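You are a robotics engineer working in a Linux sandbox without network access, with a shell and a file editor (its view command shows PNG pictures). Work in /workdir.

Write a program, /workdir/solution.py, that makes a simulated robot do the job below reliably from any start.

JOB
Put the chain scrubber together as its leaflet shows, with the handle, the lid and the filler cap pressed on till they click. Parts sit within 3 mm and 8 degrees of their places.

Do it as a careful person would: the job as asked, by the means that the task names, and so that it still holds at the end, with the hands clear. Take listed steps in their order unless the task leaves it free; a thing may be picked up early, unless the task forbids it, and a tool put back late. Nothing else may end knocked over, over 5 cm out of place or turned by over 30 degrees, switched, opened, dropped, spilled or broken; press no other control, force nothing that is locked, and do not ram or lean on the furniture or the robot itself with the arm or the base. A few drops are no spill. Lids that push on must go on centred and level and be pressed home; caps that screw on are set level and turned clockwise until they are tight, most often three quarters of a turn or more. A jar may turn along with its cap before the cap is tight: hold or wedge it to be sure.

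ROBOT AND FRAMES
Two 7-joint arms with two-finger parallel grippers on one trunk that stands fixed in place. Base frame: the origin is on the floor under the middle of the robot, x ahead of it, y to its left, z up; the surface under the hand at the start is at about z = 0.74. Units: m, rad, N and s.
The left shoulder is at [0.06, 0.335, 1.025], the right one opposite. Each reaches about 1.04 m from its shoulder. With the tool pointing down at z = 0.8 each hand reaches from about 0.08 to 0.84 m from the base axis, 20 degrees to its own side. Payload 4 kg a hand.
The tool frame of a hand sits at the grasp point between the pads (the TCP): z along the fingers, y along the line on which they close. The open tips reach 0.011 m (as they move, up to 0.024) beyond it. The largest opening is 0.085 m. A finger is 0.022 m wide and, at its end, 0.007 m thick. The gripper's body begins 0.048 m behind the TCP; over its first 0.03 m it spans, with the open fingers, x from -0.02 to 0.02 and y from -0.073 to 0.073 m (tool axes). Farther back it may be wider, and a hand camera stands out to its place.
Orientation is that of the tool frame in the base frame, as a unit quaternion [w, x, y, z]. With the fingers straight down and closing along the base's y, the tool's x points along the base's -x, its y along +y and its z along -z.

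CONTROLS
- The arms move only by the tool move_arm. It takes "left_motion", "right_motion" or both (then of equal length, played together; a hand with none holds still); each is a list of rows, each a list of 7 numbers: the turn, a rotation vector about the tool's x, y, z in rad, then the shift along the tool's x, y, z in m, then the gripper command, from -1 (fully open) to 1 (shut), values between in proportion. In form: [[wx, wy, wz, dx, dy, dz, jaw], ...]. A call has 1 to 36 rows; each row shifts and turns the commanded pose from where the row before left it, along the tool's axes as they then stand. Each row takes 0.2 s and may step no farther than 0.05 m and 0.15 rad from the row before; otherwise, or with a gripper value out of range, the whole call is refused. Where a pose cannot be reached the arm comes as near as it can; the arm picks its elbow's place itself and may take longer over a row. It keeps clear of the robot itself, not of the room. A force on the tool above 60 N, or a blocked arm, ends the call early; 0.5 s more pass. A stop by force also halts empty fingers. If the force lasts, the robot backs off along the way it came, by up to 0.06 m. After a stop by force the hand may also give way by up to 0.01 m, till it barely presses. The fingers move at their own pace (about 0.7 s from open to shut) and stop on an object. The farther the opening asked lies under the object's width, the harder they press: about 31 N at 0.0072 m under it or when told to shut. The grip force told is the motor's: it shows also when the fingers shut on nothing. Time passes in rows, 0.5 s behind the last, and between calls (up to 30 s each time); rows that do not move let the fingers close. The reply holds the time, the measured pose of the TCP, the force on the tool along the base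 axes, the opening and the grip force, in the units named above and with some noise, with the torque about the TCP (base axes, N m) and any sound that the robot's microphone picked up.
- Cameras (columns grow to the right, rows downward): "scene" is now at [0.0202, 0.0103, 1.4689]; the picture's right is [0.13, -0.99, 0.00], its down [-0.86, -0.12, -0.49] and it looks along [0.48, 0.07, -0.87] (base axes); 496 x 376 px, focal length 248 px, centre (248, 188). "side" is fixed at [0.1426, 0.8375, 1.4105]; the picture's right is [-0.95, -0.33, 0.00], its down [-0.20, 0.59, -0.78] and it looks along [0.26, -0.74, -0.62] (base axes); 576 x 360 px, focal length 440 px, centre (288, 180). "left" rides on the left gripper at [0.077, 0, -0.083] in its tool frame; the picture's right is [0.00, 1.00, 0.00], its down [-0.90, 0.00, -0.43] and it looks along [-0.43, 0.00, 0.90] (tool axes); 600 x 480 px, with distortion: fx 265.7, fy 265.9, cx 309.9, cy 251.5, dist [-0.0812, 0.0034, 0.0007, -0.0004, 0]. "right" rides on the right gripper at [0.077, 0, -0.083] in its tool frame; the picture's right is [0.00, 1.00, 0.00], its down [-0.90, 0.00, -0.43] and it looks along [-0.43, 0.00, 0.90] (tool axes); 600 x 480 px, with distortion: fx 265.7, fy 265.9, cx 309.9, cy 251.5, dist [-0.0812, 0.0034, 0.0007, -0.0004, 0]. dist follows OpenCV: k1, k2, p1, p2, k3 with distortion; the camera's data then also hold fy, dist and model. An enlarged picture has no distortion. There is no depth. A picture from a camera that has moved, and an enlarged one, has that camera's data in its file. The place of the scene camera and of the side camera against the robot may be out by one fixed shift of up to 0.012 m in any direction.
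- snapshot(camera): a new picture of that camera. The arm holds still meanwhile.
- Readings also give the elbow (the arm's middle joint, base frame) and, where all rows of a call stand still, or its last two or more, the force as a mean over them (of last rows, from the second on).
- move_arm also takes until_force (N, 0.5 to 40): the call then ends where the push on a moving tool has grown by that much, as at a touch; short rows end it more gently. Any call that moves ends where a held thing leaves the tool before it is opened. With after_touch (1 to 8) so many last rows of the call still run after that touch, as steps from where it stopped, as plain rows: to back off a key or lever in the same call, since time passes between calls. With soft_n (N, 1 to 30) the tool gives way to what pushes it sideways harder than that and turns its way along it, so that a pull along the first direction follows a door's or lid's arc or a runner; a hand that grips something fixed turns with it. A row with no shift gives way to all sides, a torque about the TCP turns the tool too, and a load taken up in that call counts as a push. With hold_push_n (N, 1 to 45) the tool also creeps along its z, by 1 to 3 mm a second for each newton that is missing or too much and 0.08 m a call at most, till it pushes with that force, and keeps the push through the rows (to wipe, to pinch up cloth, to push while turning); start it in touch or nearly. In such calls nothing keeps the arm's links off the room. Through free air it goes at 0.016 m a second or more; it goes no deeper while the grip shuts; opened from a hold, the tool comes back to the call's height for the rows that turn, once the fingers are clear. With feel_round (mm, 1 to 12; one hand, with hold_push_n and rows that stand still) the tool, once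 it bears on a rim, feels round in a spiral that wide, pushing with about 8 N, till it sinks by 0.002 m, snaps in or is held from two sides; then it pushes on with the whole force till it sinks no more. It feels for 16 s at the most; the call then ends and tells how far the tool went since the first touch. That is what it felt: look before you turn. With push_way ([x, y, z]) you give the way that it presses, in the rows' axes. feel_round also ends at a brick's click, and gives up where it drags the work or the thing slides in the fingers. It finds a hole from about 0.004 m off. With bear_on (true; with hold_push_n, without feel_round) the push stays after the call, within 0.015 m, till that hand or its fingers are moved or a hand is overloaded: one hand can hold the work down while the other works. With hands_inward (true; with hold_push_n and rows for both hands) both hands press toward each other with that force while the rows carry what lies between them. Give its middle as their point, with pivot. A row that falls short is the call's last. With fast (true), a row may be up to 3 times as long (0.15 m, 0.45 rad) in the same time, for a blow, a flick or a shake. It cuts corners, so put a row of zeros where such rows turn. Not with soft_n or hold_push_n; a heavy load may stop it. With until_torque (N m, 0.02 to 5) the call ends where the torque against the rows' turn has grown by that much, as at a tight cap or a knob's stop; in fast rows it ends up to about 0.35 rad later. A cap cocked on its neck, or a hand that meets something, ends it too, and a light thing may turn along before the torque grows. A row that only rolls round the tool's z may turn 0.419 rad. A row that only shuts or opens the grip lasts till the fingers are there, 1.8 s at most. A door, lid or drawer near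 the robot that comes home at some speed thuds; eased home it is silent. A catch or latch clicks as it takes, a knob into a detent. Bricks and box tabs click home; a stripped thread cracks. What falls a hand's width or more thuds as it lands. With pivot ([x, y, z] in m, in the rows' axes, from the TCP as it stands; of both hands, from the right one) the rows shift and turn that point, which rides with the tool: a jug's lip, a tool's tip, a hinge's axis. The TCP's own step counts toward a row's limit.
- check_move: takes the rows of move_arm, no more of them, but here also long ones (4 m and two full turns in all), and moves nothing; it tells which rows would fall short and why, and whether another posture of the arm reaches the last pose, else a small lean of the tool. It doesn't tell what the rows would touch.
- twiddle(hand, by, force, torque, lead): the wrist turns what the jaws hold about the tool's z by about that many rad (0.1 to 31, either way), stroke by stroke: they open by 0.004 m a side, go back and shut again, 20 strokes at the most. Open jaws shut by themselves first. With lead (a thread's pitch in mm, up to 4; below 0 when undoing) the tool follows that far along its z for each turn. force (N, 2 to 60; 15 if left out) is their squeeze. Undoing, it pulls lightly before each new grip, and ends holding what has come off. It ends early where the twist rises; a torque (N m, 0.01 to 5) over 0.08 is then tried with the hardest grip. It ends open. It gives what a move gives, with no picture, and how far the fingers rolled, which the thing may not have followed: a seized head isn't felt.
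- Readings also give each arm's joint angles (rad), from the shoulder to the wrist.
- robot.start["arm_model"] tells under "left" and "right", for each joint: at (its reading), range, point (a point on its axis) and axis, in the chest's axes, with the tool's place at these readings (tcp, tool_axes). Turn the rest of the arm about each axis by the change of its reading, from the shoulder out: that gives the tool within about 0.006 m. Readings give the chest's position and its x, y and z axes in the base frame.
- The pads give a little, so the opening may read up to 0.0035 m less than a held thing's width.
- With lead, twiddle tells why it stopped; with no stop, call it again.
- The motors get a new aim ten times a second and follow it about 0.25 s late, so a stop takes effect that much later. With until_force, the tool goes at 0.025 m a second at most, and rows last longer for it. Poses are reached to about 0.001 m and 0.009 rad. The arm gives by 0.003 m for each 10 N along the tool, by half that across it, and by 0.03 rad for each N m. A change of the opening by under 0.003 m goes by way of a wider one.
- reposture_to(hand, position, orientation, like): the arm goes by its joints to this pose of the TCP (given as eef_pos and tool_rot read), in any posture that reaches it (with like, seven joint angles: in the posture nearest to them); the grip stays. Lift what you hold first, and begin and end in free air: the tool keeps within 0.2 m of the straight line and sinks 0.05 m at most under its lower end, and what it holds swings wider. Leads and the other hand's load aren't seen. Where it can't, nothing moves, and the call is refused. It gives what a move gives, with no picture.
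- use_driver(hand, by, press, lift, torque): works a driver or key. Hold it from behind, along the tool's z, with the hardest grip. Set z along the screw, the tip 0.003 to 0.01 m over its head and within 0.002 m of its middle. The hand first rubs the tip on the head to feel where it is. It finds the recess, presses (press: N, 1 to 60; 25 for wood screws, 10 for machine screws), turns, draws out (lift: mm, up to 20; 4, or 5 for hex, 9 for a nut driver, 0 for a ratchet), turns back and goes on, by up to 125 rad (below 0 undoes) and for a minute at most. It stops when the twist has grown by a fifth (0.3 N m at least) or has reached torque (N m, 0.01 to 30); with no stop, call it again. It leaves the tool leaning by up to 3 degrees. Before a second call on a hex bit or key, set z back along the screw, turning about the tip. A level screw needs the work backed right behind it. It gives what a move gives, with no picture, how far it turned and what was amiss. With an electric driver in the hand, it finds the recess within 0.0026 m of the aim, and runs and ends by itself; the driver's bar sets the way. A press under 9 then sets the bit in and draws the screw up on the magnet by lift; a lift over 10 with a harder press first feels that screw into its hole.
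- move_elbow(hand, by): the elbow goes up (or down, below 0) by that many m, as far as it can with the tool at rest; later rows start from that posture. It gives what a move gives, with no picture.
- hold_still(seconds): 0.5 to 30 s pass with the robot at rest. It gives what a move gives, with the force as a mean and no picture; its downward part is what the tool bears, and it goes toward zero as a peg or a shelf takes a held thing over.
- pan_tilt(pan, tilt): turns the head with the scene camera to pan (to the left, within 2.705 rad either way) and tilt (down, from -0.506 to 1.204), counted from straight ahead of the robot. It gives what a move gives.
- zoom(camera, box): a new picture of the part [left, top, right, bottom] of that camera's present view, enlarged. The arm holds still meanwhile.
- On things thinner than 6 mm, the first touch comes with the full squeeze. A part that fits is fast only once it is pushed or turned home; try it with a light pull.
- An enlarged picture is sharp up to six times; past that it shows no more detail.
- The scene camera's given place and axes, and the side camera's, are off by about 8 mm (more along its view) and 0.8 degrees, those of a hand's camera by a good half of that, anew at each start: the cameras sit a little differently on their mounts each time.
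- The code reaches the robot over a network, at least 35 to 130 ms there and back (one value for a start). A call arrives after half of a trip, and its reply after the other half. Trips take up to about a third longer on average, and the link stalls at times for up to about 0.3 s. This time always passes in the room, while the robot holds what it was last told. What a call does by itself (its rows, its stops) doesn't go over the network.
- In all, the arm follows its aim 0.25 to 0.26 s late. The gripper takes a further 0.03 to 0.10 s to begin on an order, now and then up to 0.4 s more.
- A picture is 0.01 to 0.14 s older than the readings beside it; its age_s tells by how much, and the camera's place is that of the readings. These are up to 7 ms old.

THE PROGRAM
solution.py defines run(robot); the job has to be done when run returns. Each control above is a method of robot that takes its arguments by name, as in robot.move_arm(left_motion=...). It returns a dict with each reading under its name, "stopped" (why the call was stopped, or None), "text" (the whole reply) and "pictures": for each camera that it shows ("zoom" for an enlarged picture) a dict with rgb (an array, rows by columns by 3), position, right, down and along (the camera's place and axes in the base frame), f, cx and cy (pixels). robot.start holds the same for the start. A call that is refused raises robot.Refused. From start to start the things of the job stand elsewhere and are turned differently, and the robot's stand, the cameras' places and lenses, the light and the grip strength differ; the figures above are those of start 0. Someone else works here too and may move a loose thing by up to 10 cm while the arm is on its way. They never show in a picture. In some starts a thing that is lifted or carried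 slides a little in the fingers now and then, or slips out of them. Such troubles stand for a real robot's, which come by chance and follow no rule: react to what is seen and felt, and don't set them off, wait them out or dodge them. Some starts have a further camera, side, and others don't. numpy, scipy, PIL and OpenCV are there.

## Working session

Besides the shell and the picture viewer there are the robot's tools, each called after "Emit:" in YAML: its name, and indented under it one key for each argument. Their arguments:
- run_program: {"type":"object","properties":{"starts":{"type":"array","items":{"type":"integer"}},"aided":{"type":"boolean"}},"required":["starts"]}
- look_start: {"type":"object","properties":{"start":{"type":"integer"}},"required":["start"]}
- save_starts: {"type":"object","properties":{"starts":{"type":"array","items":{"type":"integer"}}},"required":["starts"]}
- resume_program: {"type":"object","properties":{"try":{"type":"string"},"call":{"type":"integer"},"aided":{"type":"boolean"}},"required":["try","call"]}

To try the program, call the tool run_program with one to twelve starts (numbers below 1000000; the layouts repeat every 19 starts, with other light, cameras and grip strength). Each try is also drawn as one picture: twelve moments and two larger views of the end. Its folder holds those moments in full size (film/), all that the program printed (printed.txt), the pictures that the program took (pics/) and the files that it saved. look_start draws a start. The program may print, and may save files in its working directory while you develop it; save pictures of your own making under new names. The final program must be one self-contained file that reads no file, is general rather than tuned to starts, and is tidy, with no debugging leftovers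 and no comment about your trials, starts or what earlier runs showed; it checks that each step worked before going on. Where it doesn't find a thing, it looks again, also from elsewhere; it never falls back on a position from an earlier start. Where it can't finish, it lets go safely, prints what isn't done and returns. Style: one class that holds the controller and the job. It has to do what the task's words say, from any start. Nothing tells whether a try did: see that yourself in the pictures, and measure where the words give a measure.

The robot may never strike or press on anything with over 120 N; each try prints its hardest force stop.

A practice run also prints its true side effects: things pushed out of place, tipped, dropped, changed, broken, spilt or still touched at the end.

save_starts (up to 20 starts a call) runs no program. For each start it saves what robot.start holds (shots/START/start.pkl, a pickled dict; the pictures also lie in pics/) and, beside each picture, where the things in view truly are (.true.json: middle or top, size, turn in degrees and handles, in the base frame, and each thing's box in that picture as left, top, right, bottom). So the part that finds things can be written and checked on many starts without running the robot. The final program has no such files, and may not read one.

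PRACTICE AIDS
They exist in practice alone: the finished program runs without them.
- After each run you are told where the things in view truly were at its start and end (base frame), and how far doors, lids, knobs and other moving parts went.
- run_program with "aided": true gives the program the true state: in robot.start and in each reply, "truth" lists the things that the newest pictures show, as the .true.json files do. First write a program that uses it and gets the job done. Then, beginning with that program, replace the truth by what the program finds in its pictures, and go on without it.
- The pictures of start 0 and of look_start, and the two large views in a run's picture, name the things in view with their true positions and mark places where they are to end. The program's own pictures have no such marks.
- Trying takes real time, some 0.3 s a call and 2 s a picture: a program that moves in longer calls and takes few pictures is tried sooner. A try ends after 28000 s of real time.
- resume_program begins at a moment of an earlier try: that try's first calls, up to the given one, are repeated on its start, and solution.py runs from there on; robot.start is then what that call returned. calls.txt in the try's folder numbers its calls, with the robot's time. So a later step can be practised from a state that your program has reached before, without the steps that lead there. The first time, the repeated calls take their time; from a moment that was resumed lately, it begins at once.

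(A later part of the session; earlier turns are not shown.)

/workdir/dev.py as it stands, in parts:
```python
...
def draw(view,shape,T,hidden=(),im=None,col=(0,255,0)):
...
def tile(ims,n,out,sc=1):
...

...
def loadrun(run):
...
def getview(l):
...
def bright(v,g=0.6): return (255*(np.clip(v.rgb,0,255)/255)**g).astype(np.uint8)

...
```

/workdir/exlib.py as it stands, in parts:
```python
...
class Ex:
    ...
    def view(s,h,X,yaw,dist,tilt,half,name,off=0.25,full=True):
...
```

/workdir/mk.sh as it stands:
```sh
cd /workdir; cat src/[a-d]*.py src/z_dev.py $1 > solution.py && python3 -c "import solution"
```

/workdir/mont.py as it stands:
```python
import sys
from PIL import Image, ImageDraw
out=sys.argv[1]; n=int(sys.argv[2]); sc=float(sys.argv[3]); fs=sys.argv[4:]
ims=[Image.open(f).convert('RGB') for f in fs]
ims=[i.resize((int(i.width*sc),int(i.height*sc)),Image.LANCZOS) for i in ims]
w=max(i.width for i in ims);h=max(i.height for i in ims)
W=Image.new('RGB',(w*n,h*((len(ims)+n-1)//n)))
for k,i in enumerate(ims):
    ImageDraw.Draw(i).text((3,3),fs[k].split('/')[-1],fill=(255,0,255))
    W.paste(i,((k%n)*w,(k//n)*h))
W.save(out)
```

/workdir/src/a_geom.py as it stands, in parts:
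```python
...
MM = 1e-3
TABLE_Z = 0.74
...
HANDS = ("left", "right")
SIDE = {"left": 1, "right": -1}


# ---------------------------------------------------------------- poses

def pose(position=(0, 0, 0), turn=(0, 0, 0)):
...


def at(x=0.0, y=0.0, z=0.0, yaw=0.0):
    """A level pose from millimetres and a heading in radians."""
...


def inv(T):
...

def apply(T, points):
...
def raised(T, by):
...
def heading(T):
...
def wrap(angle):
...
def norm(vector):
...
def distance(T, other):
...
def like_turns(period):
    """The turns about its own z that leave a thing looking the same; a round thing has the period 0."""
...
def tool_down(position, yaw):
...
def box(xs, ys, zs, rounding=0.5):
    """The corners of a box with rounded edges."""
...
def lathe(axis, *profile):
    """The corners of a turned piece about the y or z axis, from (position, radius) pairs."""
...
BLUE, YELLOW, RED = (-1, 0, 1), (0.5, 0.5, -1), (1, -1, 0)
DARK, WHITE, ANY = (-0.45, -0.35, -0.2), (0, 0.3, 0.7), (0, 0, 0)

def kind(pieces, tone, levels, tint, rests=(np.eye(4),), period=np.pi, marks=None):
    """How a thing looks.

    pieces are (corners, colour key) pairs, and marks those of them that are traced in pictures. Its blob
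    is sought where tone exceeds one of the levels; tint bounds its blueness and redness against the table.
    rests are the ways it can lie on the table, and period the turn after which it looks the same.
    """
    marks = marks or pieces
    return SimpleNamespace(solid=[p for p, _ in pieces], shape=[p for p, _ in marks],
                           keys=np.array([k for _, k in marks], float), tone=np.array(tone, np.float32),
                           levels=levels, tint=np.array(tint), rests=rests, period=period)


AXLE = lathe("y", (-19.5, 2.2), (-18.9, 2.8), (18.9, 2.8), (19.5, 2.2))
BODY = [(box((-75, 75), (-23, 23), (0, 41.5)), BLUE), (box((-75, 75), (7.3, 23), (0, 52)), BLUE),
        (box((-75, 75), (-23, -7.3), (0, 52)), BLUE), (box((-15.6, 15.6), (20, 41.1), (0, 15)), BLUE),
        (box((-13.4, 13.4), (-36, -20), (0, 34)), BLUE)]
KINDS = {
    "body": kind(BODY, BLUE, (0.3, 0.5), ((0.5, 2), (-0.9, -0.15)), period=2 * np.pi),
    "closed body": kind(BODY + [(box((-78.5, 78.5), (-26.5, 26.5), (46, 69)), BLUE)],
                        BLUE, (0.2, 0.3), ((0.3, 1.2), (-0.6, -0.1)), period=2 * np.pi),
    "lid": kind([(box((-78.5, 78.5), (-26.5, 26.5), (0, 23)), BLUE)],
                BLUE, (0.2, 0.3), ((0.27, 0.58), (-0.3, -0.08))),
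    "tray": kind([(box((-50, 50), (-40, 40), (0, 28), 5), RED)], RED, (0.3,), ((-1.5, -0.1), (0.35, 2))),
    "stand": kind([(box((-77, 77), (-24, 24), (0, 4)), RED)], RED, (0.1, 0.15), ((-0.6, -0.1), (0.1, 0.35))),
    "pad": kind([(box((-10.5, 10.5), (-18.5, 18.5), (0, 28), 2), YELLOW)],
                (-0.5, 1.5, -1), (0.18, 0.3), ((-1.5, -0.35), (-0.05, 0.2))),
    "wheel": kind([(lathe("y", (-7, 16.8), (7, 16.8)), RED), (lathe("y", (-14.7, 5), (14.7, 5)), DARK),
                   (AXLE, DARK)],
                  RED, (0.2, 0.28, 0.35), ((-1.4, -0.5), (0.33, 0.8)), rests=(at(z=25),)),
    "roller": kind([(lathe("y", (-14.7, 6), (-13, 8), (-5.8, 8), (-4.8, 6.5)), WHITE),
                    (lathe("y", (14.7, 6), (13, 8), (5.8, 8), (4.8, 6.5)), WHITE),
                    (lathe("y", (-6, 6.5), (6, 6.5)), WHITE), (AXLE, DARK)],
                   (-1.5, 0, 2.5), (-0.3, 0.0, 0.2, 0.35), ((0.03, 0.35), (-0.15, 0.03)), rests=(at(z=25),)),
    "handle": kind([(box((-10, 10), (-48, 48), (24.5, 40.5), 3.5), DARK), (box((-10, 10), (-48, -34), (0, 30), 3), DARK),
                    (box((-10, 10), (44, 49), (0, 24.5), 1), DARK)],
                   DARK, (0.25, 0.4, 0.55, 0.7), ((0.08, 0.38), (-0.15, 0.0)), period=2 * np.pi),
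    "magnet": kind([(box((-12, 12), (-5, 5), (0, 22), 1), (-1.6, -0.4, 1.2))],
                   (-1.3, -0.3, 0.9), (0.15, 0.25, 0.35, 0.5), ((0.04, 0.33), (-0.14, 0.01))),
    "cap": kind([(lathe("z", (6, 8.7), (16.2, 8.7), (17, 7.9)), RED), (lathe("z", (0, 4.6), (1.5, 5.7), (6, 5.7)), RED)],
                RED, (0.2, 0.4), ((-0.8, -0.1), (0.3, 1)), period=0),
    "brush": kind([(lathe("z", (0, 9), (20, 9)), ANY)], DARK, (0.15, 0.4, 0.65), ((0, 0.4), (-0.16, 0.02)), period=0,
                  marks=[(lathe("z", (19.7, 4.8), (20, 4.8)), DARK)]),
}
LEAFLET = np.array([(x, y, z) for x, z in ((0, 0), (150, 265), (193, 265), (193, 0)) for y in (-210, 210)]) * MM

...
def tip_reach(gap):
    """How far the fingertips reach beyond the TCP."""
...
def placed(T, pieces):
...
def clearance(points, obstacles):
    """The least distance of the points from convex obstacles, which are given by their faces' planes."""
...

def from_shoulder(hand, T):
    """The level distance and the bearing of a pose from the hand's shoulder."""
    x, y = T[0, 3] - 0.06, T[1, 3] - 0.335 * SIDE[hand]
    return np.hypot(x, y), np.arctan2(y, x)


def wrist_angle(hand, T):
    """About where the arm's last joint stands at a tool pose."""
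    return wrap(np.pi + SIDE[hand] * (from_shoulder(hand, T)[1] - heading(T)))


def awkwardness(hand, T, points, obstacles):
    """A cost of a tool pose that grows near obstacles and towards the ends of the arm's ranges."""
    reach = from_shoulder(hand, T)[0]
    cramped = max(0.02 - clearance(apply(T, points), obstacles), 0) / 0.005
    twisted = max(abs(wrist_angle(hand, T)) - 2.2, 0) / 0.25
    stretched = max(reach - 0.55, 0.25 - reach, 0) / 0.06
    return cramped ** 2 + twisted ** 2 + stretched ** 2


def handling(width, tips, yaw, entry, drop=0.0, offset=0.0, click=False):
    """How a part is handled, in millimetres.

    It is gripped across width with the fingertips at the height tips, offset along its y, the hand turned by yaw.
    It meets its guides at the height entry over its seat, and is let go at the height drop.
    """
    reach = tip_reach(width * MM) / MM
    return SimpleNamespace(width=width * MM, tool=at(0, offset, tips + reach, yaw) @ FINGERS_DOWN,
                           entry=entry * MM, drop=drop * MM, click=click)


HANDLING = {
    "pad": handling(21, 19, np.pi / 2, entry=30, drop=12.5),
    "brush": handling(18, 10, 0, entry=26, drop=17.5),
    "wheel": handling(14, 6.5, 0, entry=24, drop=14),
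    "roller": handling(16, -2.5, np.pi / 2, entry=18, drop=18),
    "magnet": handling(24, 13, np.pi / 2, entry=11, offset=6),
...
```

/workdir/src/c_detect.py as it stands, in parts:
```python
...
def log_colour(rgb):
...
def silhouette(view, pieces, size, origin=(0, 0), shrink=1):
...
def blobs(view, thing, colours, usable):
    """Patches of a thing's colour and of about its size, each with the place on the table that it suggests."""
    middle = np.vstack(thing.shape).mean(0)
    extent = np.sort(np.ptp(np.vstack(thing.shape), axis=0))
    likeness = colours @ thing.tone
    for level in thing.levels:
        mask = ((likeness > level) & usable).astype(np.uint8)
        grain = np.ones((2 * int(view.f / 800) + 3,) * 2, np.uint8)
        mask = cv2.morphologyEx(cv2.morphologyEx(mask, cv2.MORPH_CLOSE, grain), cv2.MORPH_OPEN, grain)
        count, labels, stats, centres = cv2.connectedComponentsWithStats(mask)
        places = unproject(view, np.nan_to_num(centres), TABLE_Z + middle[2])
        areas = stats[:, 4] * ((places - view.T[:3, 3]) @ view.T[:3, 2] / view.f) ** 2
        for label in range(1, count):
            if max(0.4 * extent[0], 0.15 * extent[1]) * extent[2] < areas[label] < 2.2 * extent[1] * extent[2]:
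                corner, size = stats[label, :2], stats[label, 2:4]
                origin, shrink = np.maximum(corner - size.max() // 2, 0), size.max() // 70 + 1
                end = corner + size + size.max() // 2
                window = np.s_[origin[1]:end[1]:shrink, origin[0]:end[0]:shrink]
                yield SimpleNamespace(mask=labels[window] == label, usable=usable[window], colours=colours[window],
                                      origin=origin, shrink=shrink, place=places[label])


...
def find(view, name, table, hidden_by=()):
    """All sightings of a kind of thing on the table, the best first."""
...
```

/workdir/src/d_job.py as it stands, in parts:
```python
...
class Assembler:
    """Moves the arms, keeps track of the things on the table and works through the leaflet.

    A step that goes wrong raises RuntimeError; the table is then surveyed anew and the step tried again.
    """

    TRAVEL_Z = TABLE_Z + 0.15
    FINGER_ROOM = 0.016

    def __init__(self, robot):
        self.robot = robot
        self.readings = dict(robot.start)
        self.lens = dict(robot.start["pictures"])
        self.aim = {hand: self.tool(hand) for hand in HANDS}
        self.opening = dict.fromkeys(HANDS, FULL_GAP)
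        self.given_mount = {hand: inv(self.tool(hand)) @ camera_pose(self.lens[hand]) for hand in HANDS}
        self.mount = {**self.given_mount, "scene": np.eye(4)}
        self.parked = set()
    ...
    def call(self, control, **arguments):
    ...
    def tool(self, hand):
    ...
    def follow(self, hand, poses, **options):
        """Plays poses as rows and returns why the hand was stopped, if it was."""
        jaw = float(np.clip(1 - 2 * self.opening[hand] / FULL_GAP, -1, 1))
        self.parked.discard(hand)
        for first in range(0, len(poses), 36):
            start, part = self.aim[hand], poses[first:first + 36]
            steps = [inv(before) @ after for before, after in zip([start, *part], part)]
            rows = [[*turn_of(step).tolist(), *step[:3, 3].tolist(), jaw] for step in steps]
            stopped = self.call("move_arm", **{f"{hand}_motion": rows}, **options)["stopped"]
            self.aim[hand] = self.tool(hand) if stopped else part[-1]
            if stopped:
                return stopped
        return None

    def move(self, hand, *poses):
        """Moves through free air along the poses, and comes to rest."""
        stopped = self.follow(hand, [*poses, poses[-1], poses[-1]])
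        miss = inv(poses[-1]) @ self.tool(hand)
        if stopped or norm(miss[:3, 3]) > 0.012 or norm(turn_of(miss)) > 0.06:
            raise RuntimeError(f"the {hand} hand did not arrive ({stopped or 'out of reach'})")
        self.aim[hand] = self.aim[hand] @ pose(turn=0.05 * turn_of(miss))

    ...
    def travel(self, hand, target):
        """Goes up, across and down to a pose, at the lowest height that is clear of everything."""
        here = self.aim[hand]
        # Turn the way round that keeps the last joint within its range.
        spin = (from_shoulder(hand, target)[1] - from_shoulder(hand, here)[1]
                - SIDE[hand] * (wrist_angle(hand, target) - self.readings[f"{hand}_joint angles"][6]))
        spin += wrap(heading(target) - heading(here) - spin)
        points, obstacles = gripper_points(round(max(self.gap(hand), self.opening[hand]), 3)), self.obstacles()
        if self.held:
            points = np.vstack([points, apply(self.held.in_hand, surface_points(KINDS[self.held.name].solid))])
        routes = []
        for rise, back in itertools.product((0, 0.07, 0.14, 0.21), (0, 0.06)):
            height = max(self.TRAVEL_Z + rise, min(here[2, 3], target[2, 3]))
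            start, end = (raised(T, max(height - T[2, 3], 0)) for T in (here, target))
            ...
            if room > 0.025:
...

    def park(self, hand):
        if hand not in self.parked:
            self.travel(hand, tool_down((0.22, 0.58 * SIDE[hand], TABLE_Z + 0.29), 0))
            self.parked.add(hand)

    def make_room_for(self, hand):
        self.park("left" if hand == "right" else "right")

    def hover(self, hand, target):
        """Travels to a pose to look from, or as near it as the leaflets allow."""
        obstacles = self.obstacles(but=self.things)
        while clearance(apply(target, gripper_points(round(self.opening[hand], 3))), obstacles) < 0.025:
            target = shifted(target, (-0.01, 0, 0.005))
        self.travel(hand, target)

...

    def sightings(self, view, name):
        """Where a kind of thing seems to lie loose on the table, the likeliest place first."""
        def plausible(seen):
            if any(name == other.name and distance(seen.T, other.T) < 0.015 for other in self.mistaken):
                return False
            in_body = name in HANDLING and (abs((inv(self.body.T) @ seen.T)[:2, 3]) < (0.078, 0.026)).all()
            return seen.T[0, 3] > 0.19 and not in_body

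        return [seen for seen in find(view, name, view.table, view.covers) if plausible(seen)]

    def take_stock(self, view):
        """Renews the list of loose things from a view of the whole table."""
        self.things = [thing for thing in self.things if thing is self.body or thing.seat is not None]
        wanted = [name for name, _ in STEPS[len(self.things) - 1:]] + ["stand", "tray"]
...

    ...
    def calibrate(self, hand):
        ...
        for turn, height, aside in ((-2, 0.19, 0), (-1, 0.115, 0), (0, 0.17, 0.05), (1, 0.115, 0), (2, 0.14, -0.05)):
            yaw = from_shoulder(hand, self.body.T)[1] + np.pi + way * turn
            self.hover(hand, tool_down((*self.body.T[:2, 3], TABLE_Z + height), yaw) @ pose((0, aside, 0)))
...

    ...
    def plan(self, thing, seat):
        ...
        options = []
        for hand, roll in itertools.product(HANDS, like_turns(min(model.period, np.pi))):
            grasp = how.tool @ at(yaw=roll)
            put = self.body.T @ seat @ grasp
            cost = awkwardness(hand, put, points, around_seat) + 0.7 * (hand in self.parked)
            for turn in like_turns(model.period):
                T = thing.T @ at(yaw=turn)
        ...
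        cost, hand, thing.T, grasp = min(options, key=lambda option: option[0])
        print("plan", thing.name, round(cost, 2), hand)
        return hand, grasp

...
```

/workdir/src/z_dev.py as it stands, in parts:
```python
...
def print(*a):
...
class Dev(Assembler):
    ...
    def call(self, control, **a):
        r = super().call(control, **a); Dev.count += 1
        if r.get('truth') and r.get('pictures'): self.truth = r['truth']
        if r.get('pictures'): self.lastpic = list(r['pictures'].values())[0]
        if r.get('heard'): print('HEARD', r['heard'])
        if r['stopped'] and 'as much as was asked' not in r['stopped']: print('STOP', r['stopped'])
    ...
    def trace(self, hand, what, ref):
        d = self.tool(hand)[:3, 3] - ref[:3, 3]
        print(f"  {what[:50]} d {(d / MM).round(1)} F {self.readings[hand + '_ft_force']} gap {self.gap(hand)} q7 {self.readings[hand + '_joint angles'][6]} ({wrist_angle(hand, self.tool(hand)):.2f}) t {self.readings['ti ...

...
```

```bash
cd /workdir && cut -c1-520 runs/016_start3/printed.txt
```

```text
start 130.9 ([0.2204, 0.5796, 1.0296], [-2.274, 0.408, -1.677, 1.887, 0.419, 1.323, -2.663], [-0.0551, 0.4443, 1.4114]) ([0.2309, 0.1036, 0.8646], [-1.297, -1.456, -1.183, 1.688, -1.405, 1.939, 2.512], [-0.0652, 0.0711, 1.0688])
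time_s: 131.9
left_eef_pos: [0.2204, 0.5796, 1.0296]
left_tool_rot: [0.0, 0.0, 1.0, -0.001]
left_ft_force: [0.1, 0.4, -0.1]
left_wrist_torque: [-0.02, -0.02, 0.0]
left_finger_gap: 0.085
left_gripper_force: 0.2
left_joint angles: [-2.274, 0.408, -1.677, 1.887, 0.419, 1.323, -2.663]
left_elbow: [-0.05
elbow 131.9 ([0.2204, 0.5796, 1.0296], [-2.274, 0.408, -1.677, 1.887, 0.419, 1.323, -2.663], [-0.0551, 0.4443, 1.4114]) ([0.2309, 0.1037, 0.8646], [-1.297, -1.456, -1.183, 1.688, -1.405, 1.939, 2.512], [-0.0652, 0.0711, 1.0688])
time_s: 132.8
left_eef_pos: [0.2204, 0.5796, 1.0296]
left_tool_rot: [0.0, 0.0, 1.0, -0.001]
left_ft_force: [0.0, 0.3, 0.7]
left_wrist_torque: [0.01, 0.02, 0.04]
left_finger_gap: 0.085
left_gripper_force: 0.1
left_joint angles: [-2.274, 0.408, -1.677, 1.887, 0.419, 1.323, -2.663]
left_elbow: [-0.0551
elbow 132.8 ([0.2204, 0.5796, 1.0296], [-2.274, 0.408, -1.677, 1.887, 0.419, 1.323, -2.663], [-0.0551, 0.4443, 1.4114]) ([0.2309, 0.1036, 0.8646], [-1.297, -1.456, -1.183, 1.688, -1.405, 1.939, 2.512], [-0.0652, 0.0711, 1.0688])
time_s: 142.4
left_eef_pos: [0.2204, 0.5796, 1.0296]
left_tool_rot: [0.0, 0.0, 1.0, -0.001]
left_ft_force: [-0.6, 0.3, -0.2]
left_wrist_torque: [0.01, 0.02, -0.02]
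left_finger_gap: 0.085
left_gripper_force: 0.3
left_joint angles: [-2.274, 0.408, -1.677, 1.887, 0.417, 1.323, -2.663]
left_elbow: [-0.0
rep 142.4 ([0.2204, 0.5796, 1.0296], [-2.274, 0.408, -1.677, 1.887, 0.417, 1.323, -2.663], [-0.0551, 0.4443, 1.4114]) ([0.2997, -0.0004, 0.9497], [0.887, 0.339, -0.063, 1.777, 0.017, 1.026, 2.185], [0.152, -0.2277, 1.4232])
rep 152.2 ([0.2204, 0.5796, 1.0296], [-2.274, 0.408, -1.677, 1.887, 0.417, 1.323, -2.663], [-0.0555, 0.444, 1.4152]) ([0.3001, -0.0001, 0.9497], [0.929, 0.339, -0.012, 1.775, 0.002, 1.03, -0.941], [0.1466, -0.2235, 1.421])
{'stopped': None, 'text': 'right hand would fall short: row 1 (row 1: joint 4 at its end (1 is at the shoulder); short by 0.122 m and 0.0 rad; no clear posture reaches the last pose from here; it does with the tool turned by [-0.367, 0.367, 0.0] rad about the base axes)', 'right hand would fall short': 'row 1 (row 1: joint 4 at its end (1 is at the shoulder); short by 0.122 m and 0.0 rad; no clear posture reaches the last pose from here; it does with the tool turned by [-0.367, 0.367, 0.0] rad about the base axes)'
{'stopped': None, 'text': 'every row is in reach', 'every row is in reach': '', 'truth': [{'name': 'scrubber body', 'centre': [0.285, -0.088, 0.766], 'size': [0.15, 0.077, 0.052], 'yaw': -34.0, 'tilt': 0, 'foot_top_z': [0.74, 0.792]}, {'name': 'brush wheel', 'centre': [0.37, 0.205, 0.765], 'size': [0.034, 0.034, 0.039], 'yaw': -80.0, 'tilt': 90, 'foot_top_z': [0.745, 0.785]}, {'name': 'brush wheel', 'centre': [0.382, 0.138, 0.765], 'size': [0.034, 0.034, 0.039], 'yaw': -80.0, 'tilt': 90, 'foot_top_z': [0.745, 0.785
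```

```bash
cd /workdir
python3 - <<'EOF'
exec(open('/workdir/dev.py').read())
L=loadrun('runs/015_start2'); l=L['209_sight_magnet']; v=getview(l)
ims=[draw(v,KINDS['magnet'].shape,l.T,(),bright(v))]
m=silhouette(v,v.covers,v.rgb.shape[:2]); b=bright(v); b[m]//=2; ims.append(b)
tile(ims,2,'v/a.png')
c=log_colour(v.rgb)-v.table; mm=silhouette(v,placed(l.T,KINDS['magnet'].shape),v.rgb.shape[:2]); r,g,b=np.median(c[mm],0); print(b-r,r-g,np.percentile(c[mm]@KINDS['magnet'].tone,[10,50,90]))
EOF
python3 mont.py v/b.png 5 0.55 $(for s in $(seq 0 18); do echo shots/$s/pics/000_scene.png; done)
```

```text
0.16530824 -0.056196213 [0.20833017 0.30533808 0.65336546]
```

View /workdir/v/a.png

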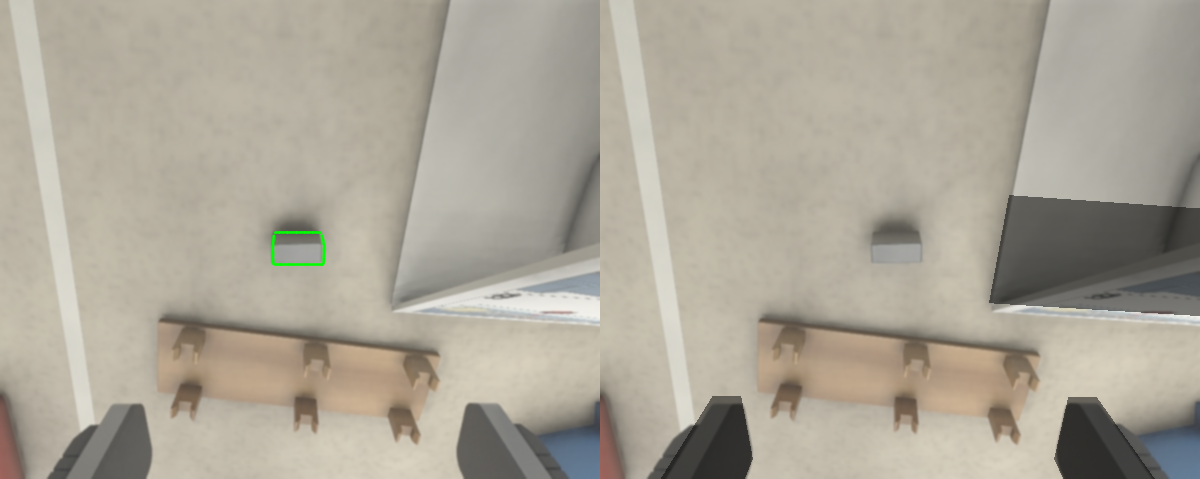

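View /workdir/v/b.png

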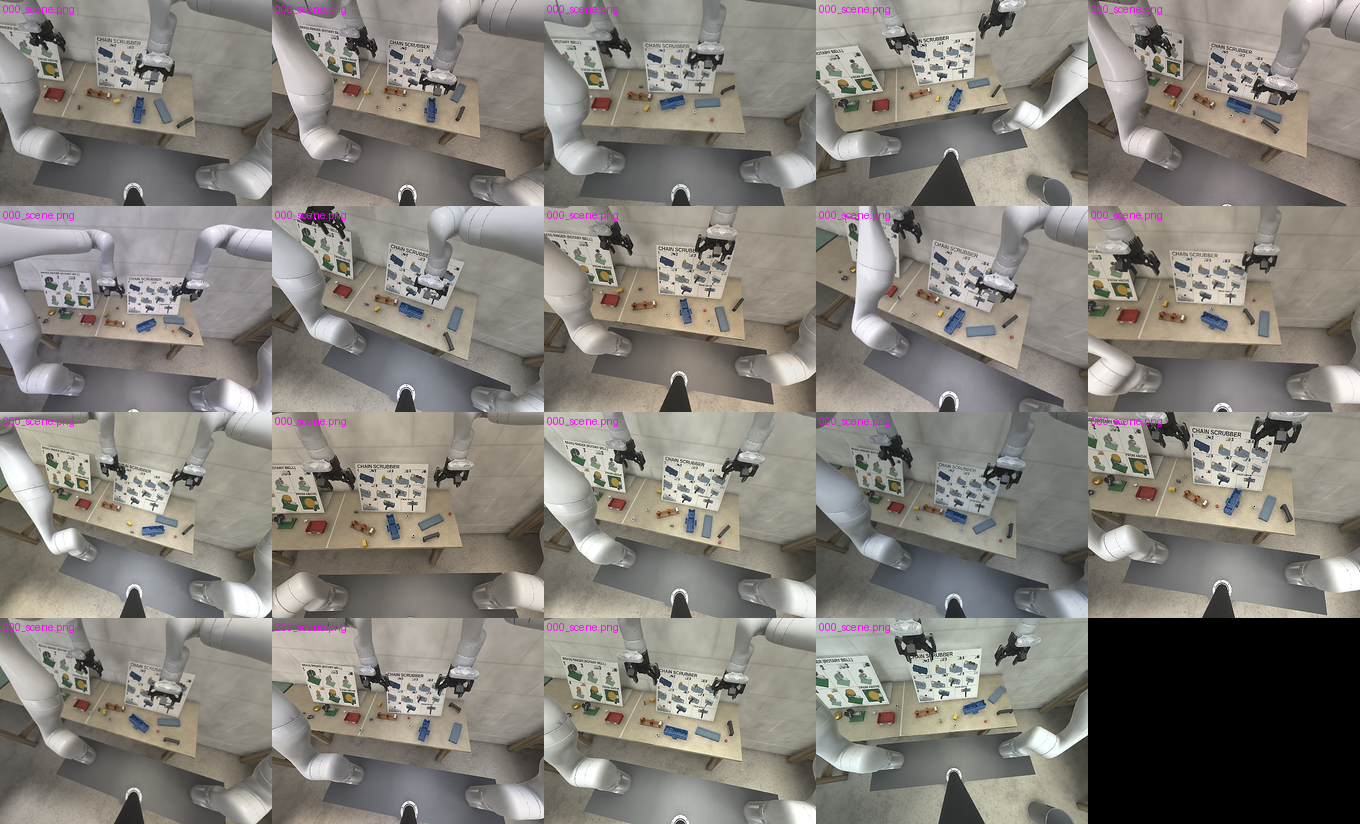

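```bash
cd /workdir && python3 - <<'EOF'
import re
def sub(f,a,b,n=1):
    s=open(f).read(); assert s.count(a)>=1,(f,a); open(f,'w').write(s.replace(a,b) if n==0 else s.replace(a,b,n))
open('ed.py','w').write('''def sub(f,a,b,n=1):
    f='/workdir/src/'+{'a':'a_geom','b':'b_vision','c':'c_detect','d':'d_job','z':'z_dev'}[f]+'.py'
    s=open(f).read(); assert s.count(a)==1 or (n==0 and a in s),(f,a,s.count(a)); open(f,'w').write(s.replace(a,b))
def between(f,a,b,new):
    f='/workdir/src/'+{'a':'a_geom','b':'b_vision','c':'c_detect','d':'d_job','z':'z_dev'}[f]+'.py'
    s=open(f).read(); assert s.count(a)==1,(a,s.count(a)); i=s.index(a); j=s.index(b,i+1) if b else len(s); open(f,'w').write(s[:i]+new+s[j:])
''')
exec(open('ed.py').read())
between('a','def kind(','AXLE =','''def kind(pieces, cuts, tint, rests=(np.eye(4),), period=np.pi, marks=None):
    """How a thing looks.

    pieces are (corners, colour key) pairs, and marks those of them that are traced in pictures. Its blob is sought
    where a colour key in cuts exceeds one of its levels; tint bounds its blueness and redness against the table.
    rests are the ways it can lie on the table, and period the turn after which it looks the same.
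    """
    marks = marks or pieces
    return SimpleNamespace(solid=[p for p, _ in pieces], shape=[p for p, _ in marks],
                           keys=np.array([k for _, k in marks], float), tint=np.array(tint), rests=rests, period=period,
                           cuts=[(np.float32(key), level) for key, levels in cuts.items() for level in levels])


''')
between('a','KINDS = {','LEAFLET =','''KINDS = {
    "body": kind(BODY, {BLUE: (0.3, 0.5)}, ((0.5, 2), (-0.9, -0.15)), period=2 * np.pi),
    "closed body": kind(BODY + [(box((-78.5, 78.5), (-26.5, 26.5), (46, 69)), BLUE)],
                        {BLUE: (0.2, 0.3)}, ((0.3, 1.2), (-0.6, -0.1)), period=2 * np.pi),
    "lid": kind([(box((-78.5, 78.5), (-26.5, 26.5), (0, 23)), BLUE)],
                {BLUE: (0.2, 0.3)}, ((0.27, 0.58), (-0.3, -0.08))),
    "tray": kind([(box((-50, 50), (-40, 40), (0, 28), 5), RED)], {RED: (0.3,)}, ((-1.5, -0.1), (0.35, 2))),
    "stand": kind([(box((-77, 77), (-24, 24), (0, 4)), RED)], {RED: (0.1, 0.15)}, ((-0.6, -0.1), (0.1, 0.35))),
    "pad": kind([(box((-10.5, 10.5), (-18.5, 18.5), (0, 28), 2), YELLOW)],
                {(-0.5, 1.5, -1): (0.18, 0.3)}, ((-1.5, -0.35), (-0.05, 0.2))),
    "wheel": kind([(lathe("y", (-7, 16.8), (7, 16.8)), RED), (lathe("y", (-14.7, 5), (14.7, 5)), DARK),
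                   (AXLE, DARK)],
                  {RED: (0.2, 0.28, 0.35)}, ((-1.4, -0.5), (0.33, 0.8)), rests=(at(z=25),)),
    "roller": kind([(lathe("y", (-14.7, 6), (-13, 8), (-5.8, 8), (-4.8, 6.5)), WHITE),
                    (lathe("y", (14.7, 6), (13, 8), (5.8, 8), (4.8, 6.5)), WHITE),
                    (lathe("y", (-6, 6.5), (6, 6.5)), WHITE), (AXLE, DARK)],
                   {(-1.5, 0, 2.5): (-0.3, 0.0, 0.2, 0.35)}, ((0.03, 0.35), (-0.15, 0.03)), rests=(at(z=25),)),
    "handle": kind([(box((-10, 10), (-48, 48), (24.5, 40.5), 3.5), DARK), (box((-10, 10), (-48, -34), (0, 30), 3), DARK),
                    (box((-10, 10), (44, 49), (0, 24.5), 1), DARK)],
                   {DARK: (0.25, 0.4, 0.55, 0.7)}, ((0.08, 0.38), (-0.15, 0.0)), period=2 * np.pi),
    "magnet": kind([(box((-12, 12), (-5, 5), (0, 22), 1), (-1.6, -0.4, 1.2))],
                   {(-1.3, -0.3, 0.9): (0.15, 0.25, 0.35, 0.5), BLUE: (0.08, 0.12)}, ((0.04, 0.33), (-0.14, 0.01))),
    "cap": kind([(lathe("z", (6, 8.7), (16.2, 8.7), (17, 7.9)), RED), (lathe("z", (0, 4.6), (1.5, 5.7), (6, 5.7)), RED)],
                {RED: (0.2, 0.4)}, ((-0.8, -0.1), (0.3, 1)), period=0),
    "brush": kind([(lathe("z", (0, 9), (20, 9)), ANY)], {DARK: (0.15, 0.4, 0.65)}, ((0, 0.4), (-0.16, 0.02)), period=0,
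                  marks=[(lathe("z", (19.7, 4.8), (20, 4.8)), DARK)]),
}
''')
sub('c','''    likeness = colours @ thing.tone
    for level in thing.levels:
        mask = ((likeness > level) & usable).astype(np.uint8)''','''    for key, level in thing.cuts:
        mask = ((colours @ key > level) & usable).astype(np.uint8)''')
between('a','def from_shoulder','def handling','''def from_shoulder(hand, T):
    """Where the wrist stands against the shoulder at a tool pose."""
    return T[:3, 3] - WRIST_TO_TCP * T[:3, 2] - SHOULDER * (1, SIDE[hand], 1)


def bearing(hand, T):
    x, y, _ = from_shoulder(hand, T)
    return np.arctan2(y, x)


def wrist_angle(hand, T):
    """About where the arm's last joint stands at a tool pose."""
    return wrap(np.pi + SIDE[hand] * (bearing(hand, T) - heading(T)))


def awkwardness(hand, T, points, obstacles):
    """A cost of a tool pose that grows near obstacles and towards the ends of the arm's ranges."""
    reach, room = norm(from_shoulder(hand, T)), clearance(apply(T, points), obstacles)
    cramped = max(0.02 - room, 0) / 0.005
    twisted = max(abs(wrist_angle(hand, T)) - 2.1, 0) / 0.15
    stretched = max((reach - 0.58) / 0.05, (0.29 - reach) / 0.02, 0)
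    return cramped ** 2 + twisted ** 2 + stretched ** 2 + IMPOSSIBLE * (not 0.252 < reach < 0.7 or room < 0)


''')
sub('a','''SIDE = {"left": 1, "right": -1}
''','''SIDE = {"left": 1, "right": -1}
SHOULDER = np.array([0.06, 0.335, 1.025])
WRIST_TO_TCP = 0.31
IMPOSSIBLE = 100
''')
sub('d','''            raise RuntimeError(f"the {hand} hand did not arrive''','''            self.aim[hand] = self.tool(hand)
            raise RuntimeError(f"the {hand} hand did not arrive''')
sub('d','''        spin = (from_shoulder(hand, target)[1] - from_shoulder(hand, here)[1]
''','''        spin = (bearing(hand, target) - bearing(hand, here)
''')
between('d','    def park(','    def make_room_for','''    def park(self, hand):
        """Takes a hand out of the way, and brings its elbow back up if that has wandered."""
        if hand in self.parked:
            return
        rest = tool_down((0.35, 0.625 * SIDE[hand], TABLE_Z + 0.3), np.pi + SIDE[hand] * np.pi / 4)
        self.travel(hand, rest)
        if abs(self.readings[f"{hand}_joint angles"] - self.PARKED_JOINTS).max() > 0.6:
            x, y, z, w = Rotation.from_matrix(rest[:3, :3]).as_quat().tolist()
            self.call("reposture_to", hand=hand, position=rest[:3, 3].tolist(), orientation=[w, x, y, z],
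                      like=self.PARKED_JOINTS.tolist())
            self.aim[hand] = rest
        self.parked.add(hand)

''')
sub('d','''    FINGER_ROOM = 0.016
''','''    FINGER_ROOM = 0.016
    PARKED_JOINTS = np.array([-0.79, 0.27, 0, 1.58, 0, 1.29, 0])
''')
sub('d','yaw = from_shoulder(hand, self.body.T)[1] + np.pi','yaw = bearing(hand, self.body.T) + np.pi')
sub('d','''        for hand, roll in itertools.product(HANDS, like_turns(min(model.period, np.pi))):
            grasp = how.tool @ at(yaw=roll)
            put = self.body.T @ seat @ grasp
            cost = awkwardness(hand, put, points, around_seat) + 0.7 * (hand in self.parked)
''','''        for hand, roll, lean in itertools.product(HANDS, like_turns(min(model.period, np.pi)), (0, -0.23, 0.23)):
            grasp = leaning(how.tool @ at(yaw=roll), how.width, lean)
            put = self.body.T @ seat @ grasp
            cost = awkwardness(hand, put, points, around_seat) + 0.7 * (hand in self.parked) + 8 * bool(lean)
''')
sub('d','''        print("plan", thing.name, round(cost, 2), hand)''','''        print("plan", thing.name, round(cost, 2), hand, round(grasp[2, 0], 2), thing.T[:2, 3].round(3))''')
sub('a','''def handling(''','''def leaning(tool, gap, lean):
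    """An upright tool pose leant about the line on which the fingers close, with their tips no lower than before."""
    tips = pose((0, 0, tip_reach(gap)))
    return raised(tool @ tips @ pose(turn=(0, lean, 0)) @ inv(tips), 11 * MM * abs(np.sin(lean)))


def handling(''')
# mistaken places only lower the rank
between('d','    def sightings(','    def take_stock','''    def sightings(self, view, name):
        """Where a kind of thing seems to lie loose on the table, the likeliest place first."""
        def loose(seen):
            in_body = name in HANDLING and (abs((inv(self.body.T) @ seen.T)[:2, 3]) < (0.078, 0.026)).all()
            return seen.T[0, 3] > 0.19 and not in_body

        def doubt(seen):
            misses = sum(name == other.name and distance(seen.T, other.T) < 0.015 for other in self.mistaken)
            return 0.2 * misses - seen.score

        return sorted(filter(loose, find(view, name, view.table, view.covers)), key=doubt)

''')
sub('z','''q7 {self.readings[hand + '_joint angles'][6]} ({wrist_angle(hand, self.tool(hand)):.2f})''','''q2,3,7 {[self.readings[hand + '_joint angles'][k] for k in (1, 2, 6)]} ({wrist_angle(hand, self.tool(hand)):.2f})''')
sub('z','''        if r.get('heard')''','''        if control == 'reposture_to': print('REPOSTURE', a['hand'], before)
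        if r.get('heard')''')
sub('z','''        r = super().call(control, **a); Dev.count += 1''','''        before = self.readings.get(a.get('hand', '') + '_joint angles')
        r = super().call(control, **a); Dev.count += 1''')
EOF
sh mk.sh
```

```text
(no output)
```

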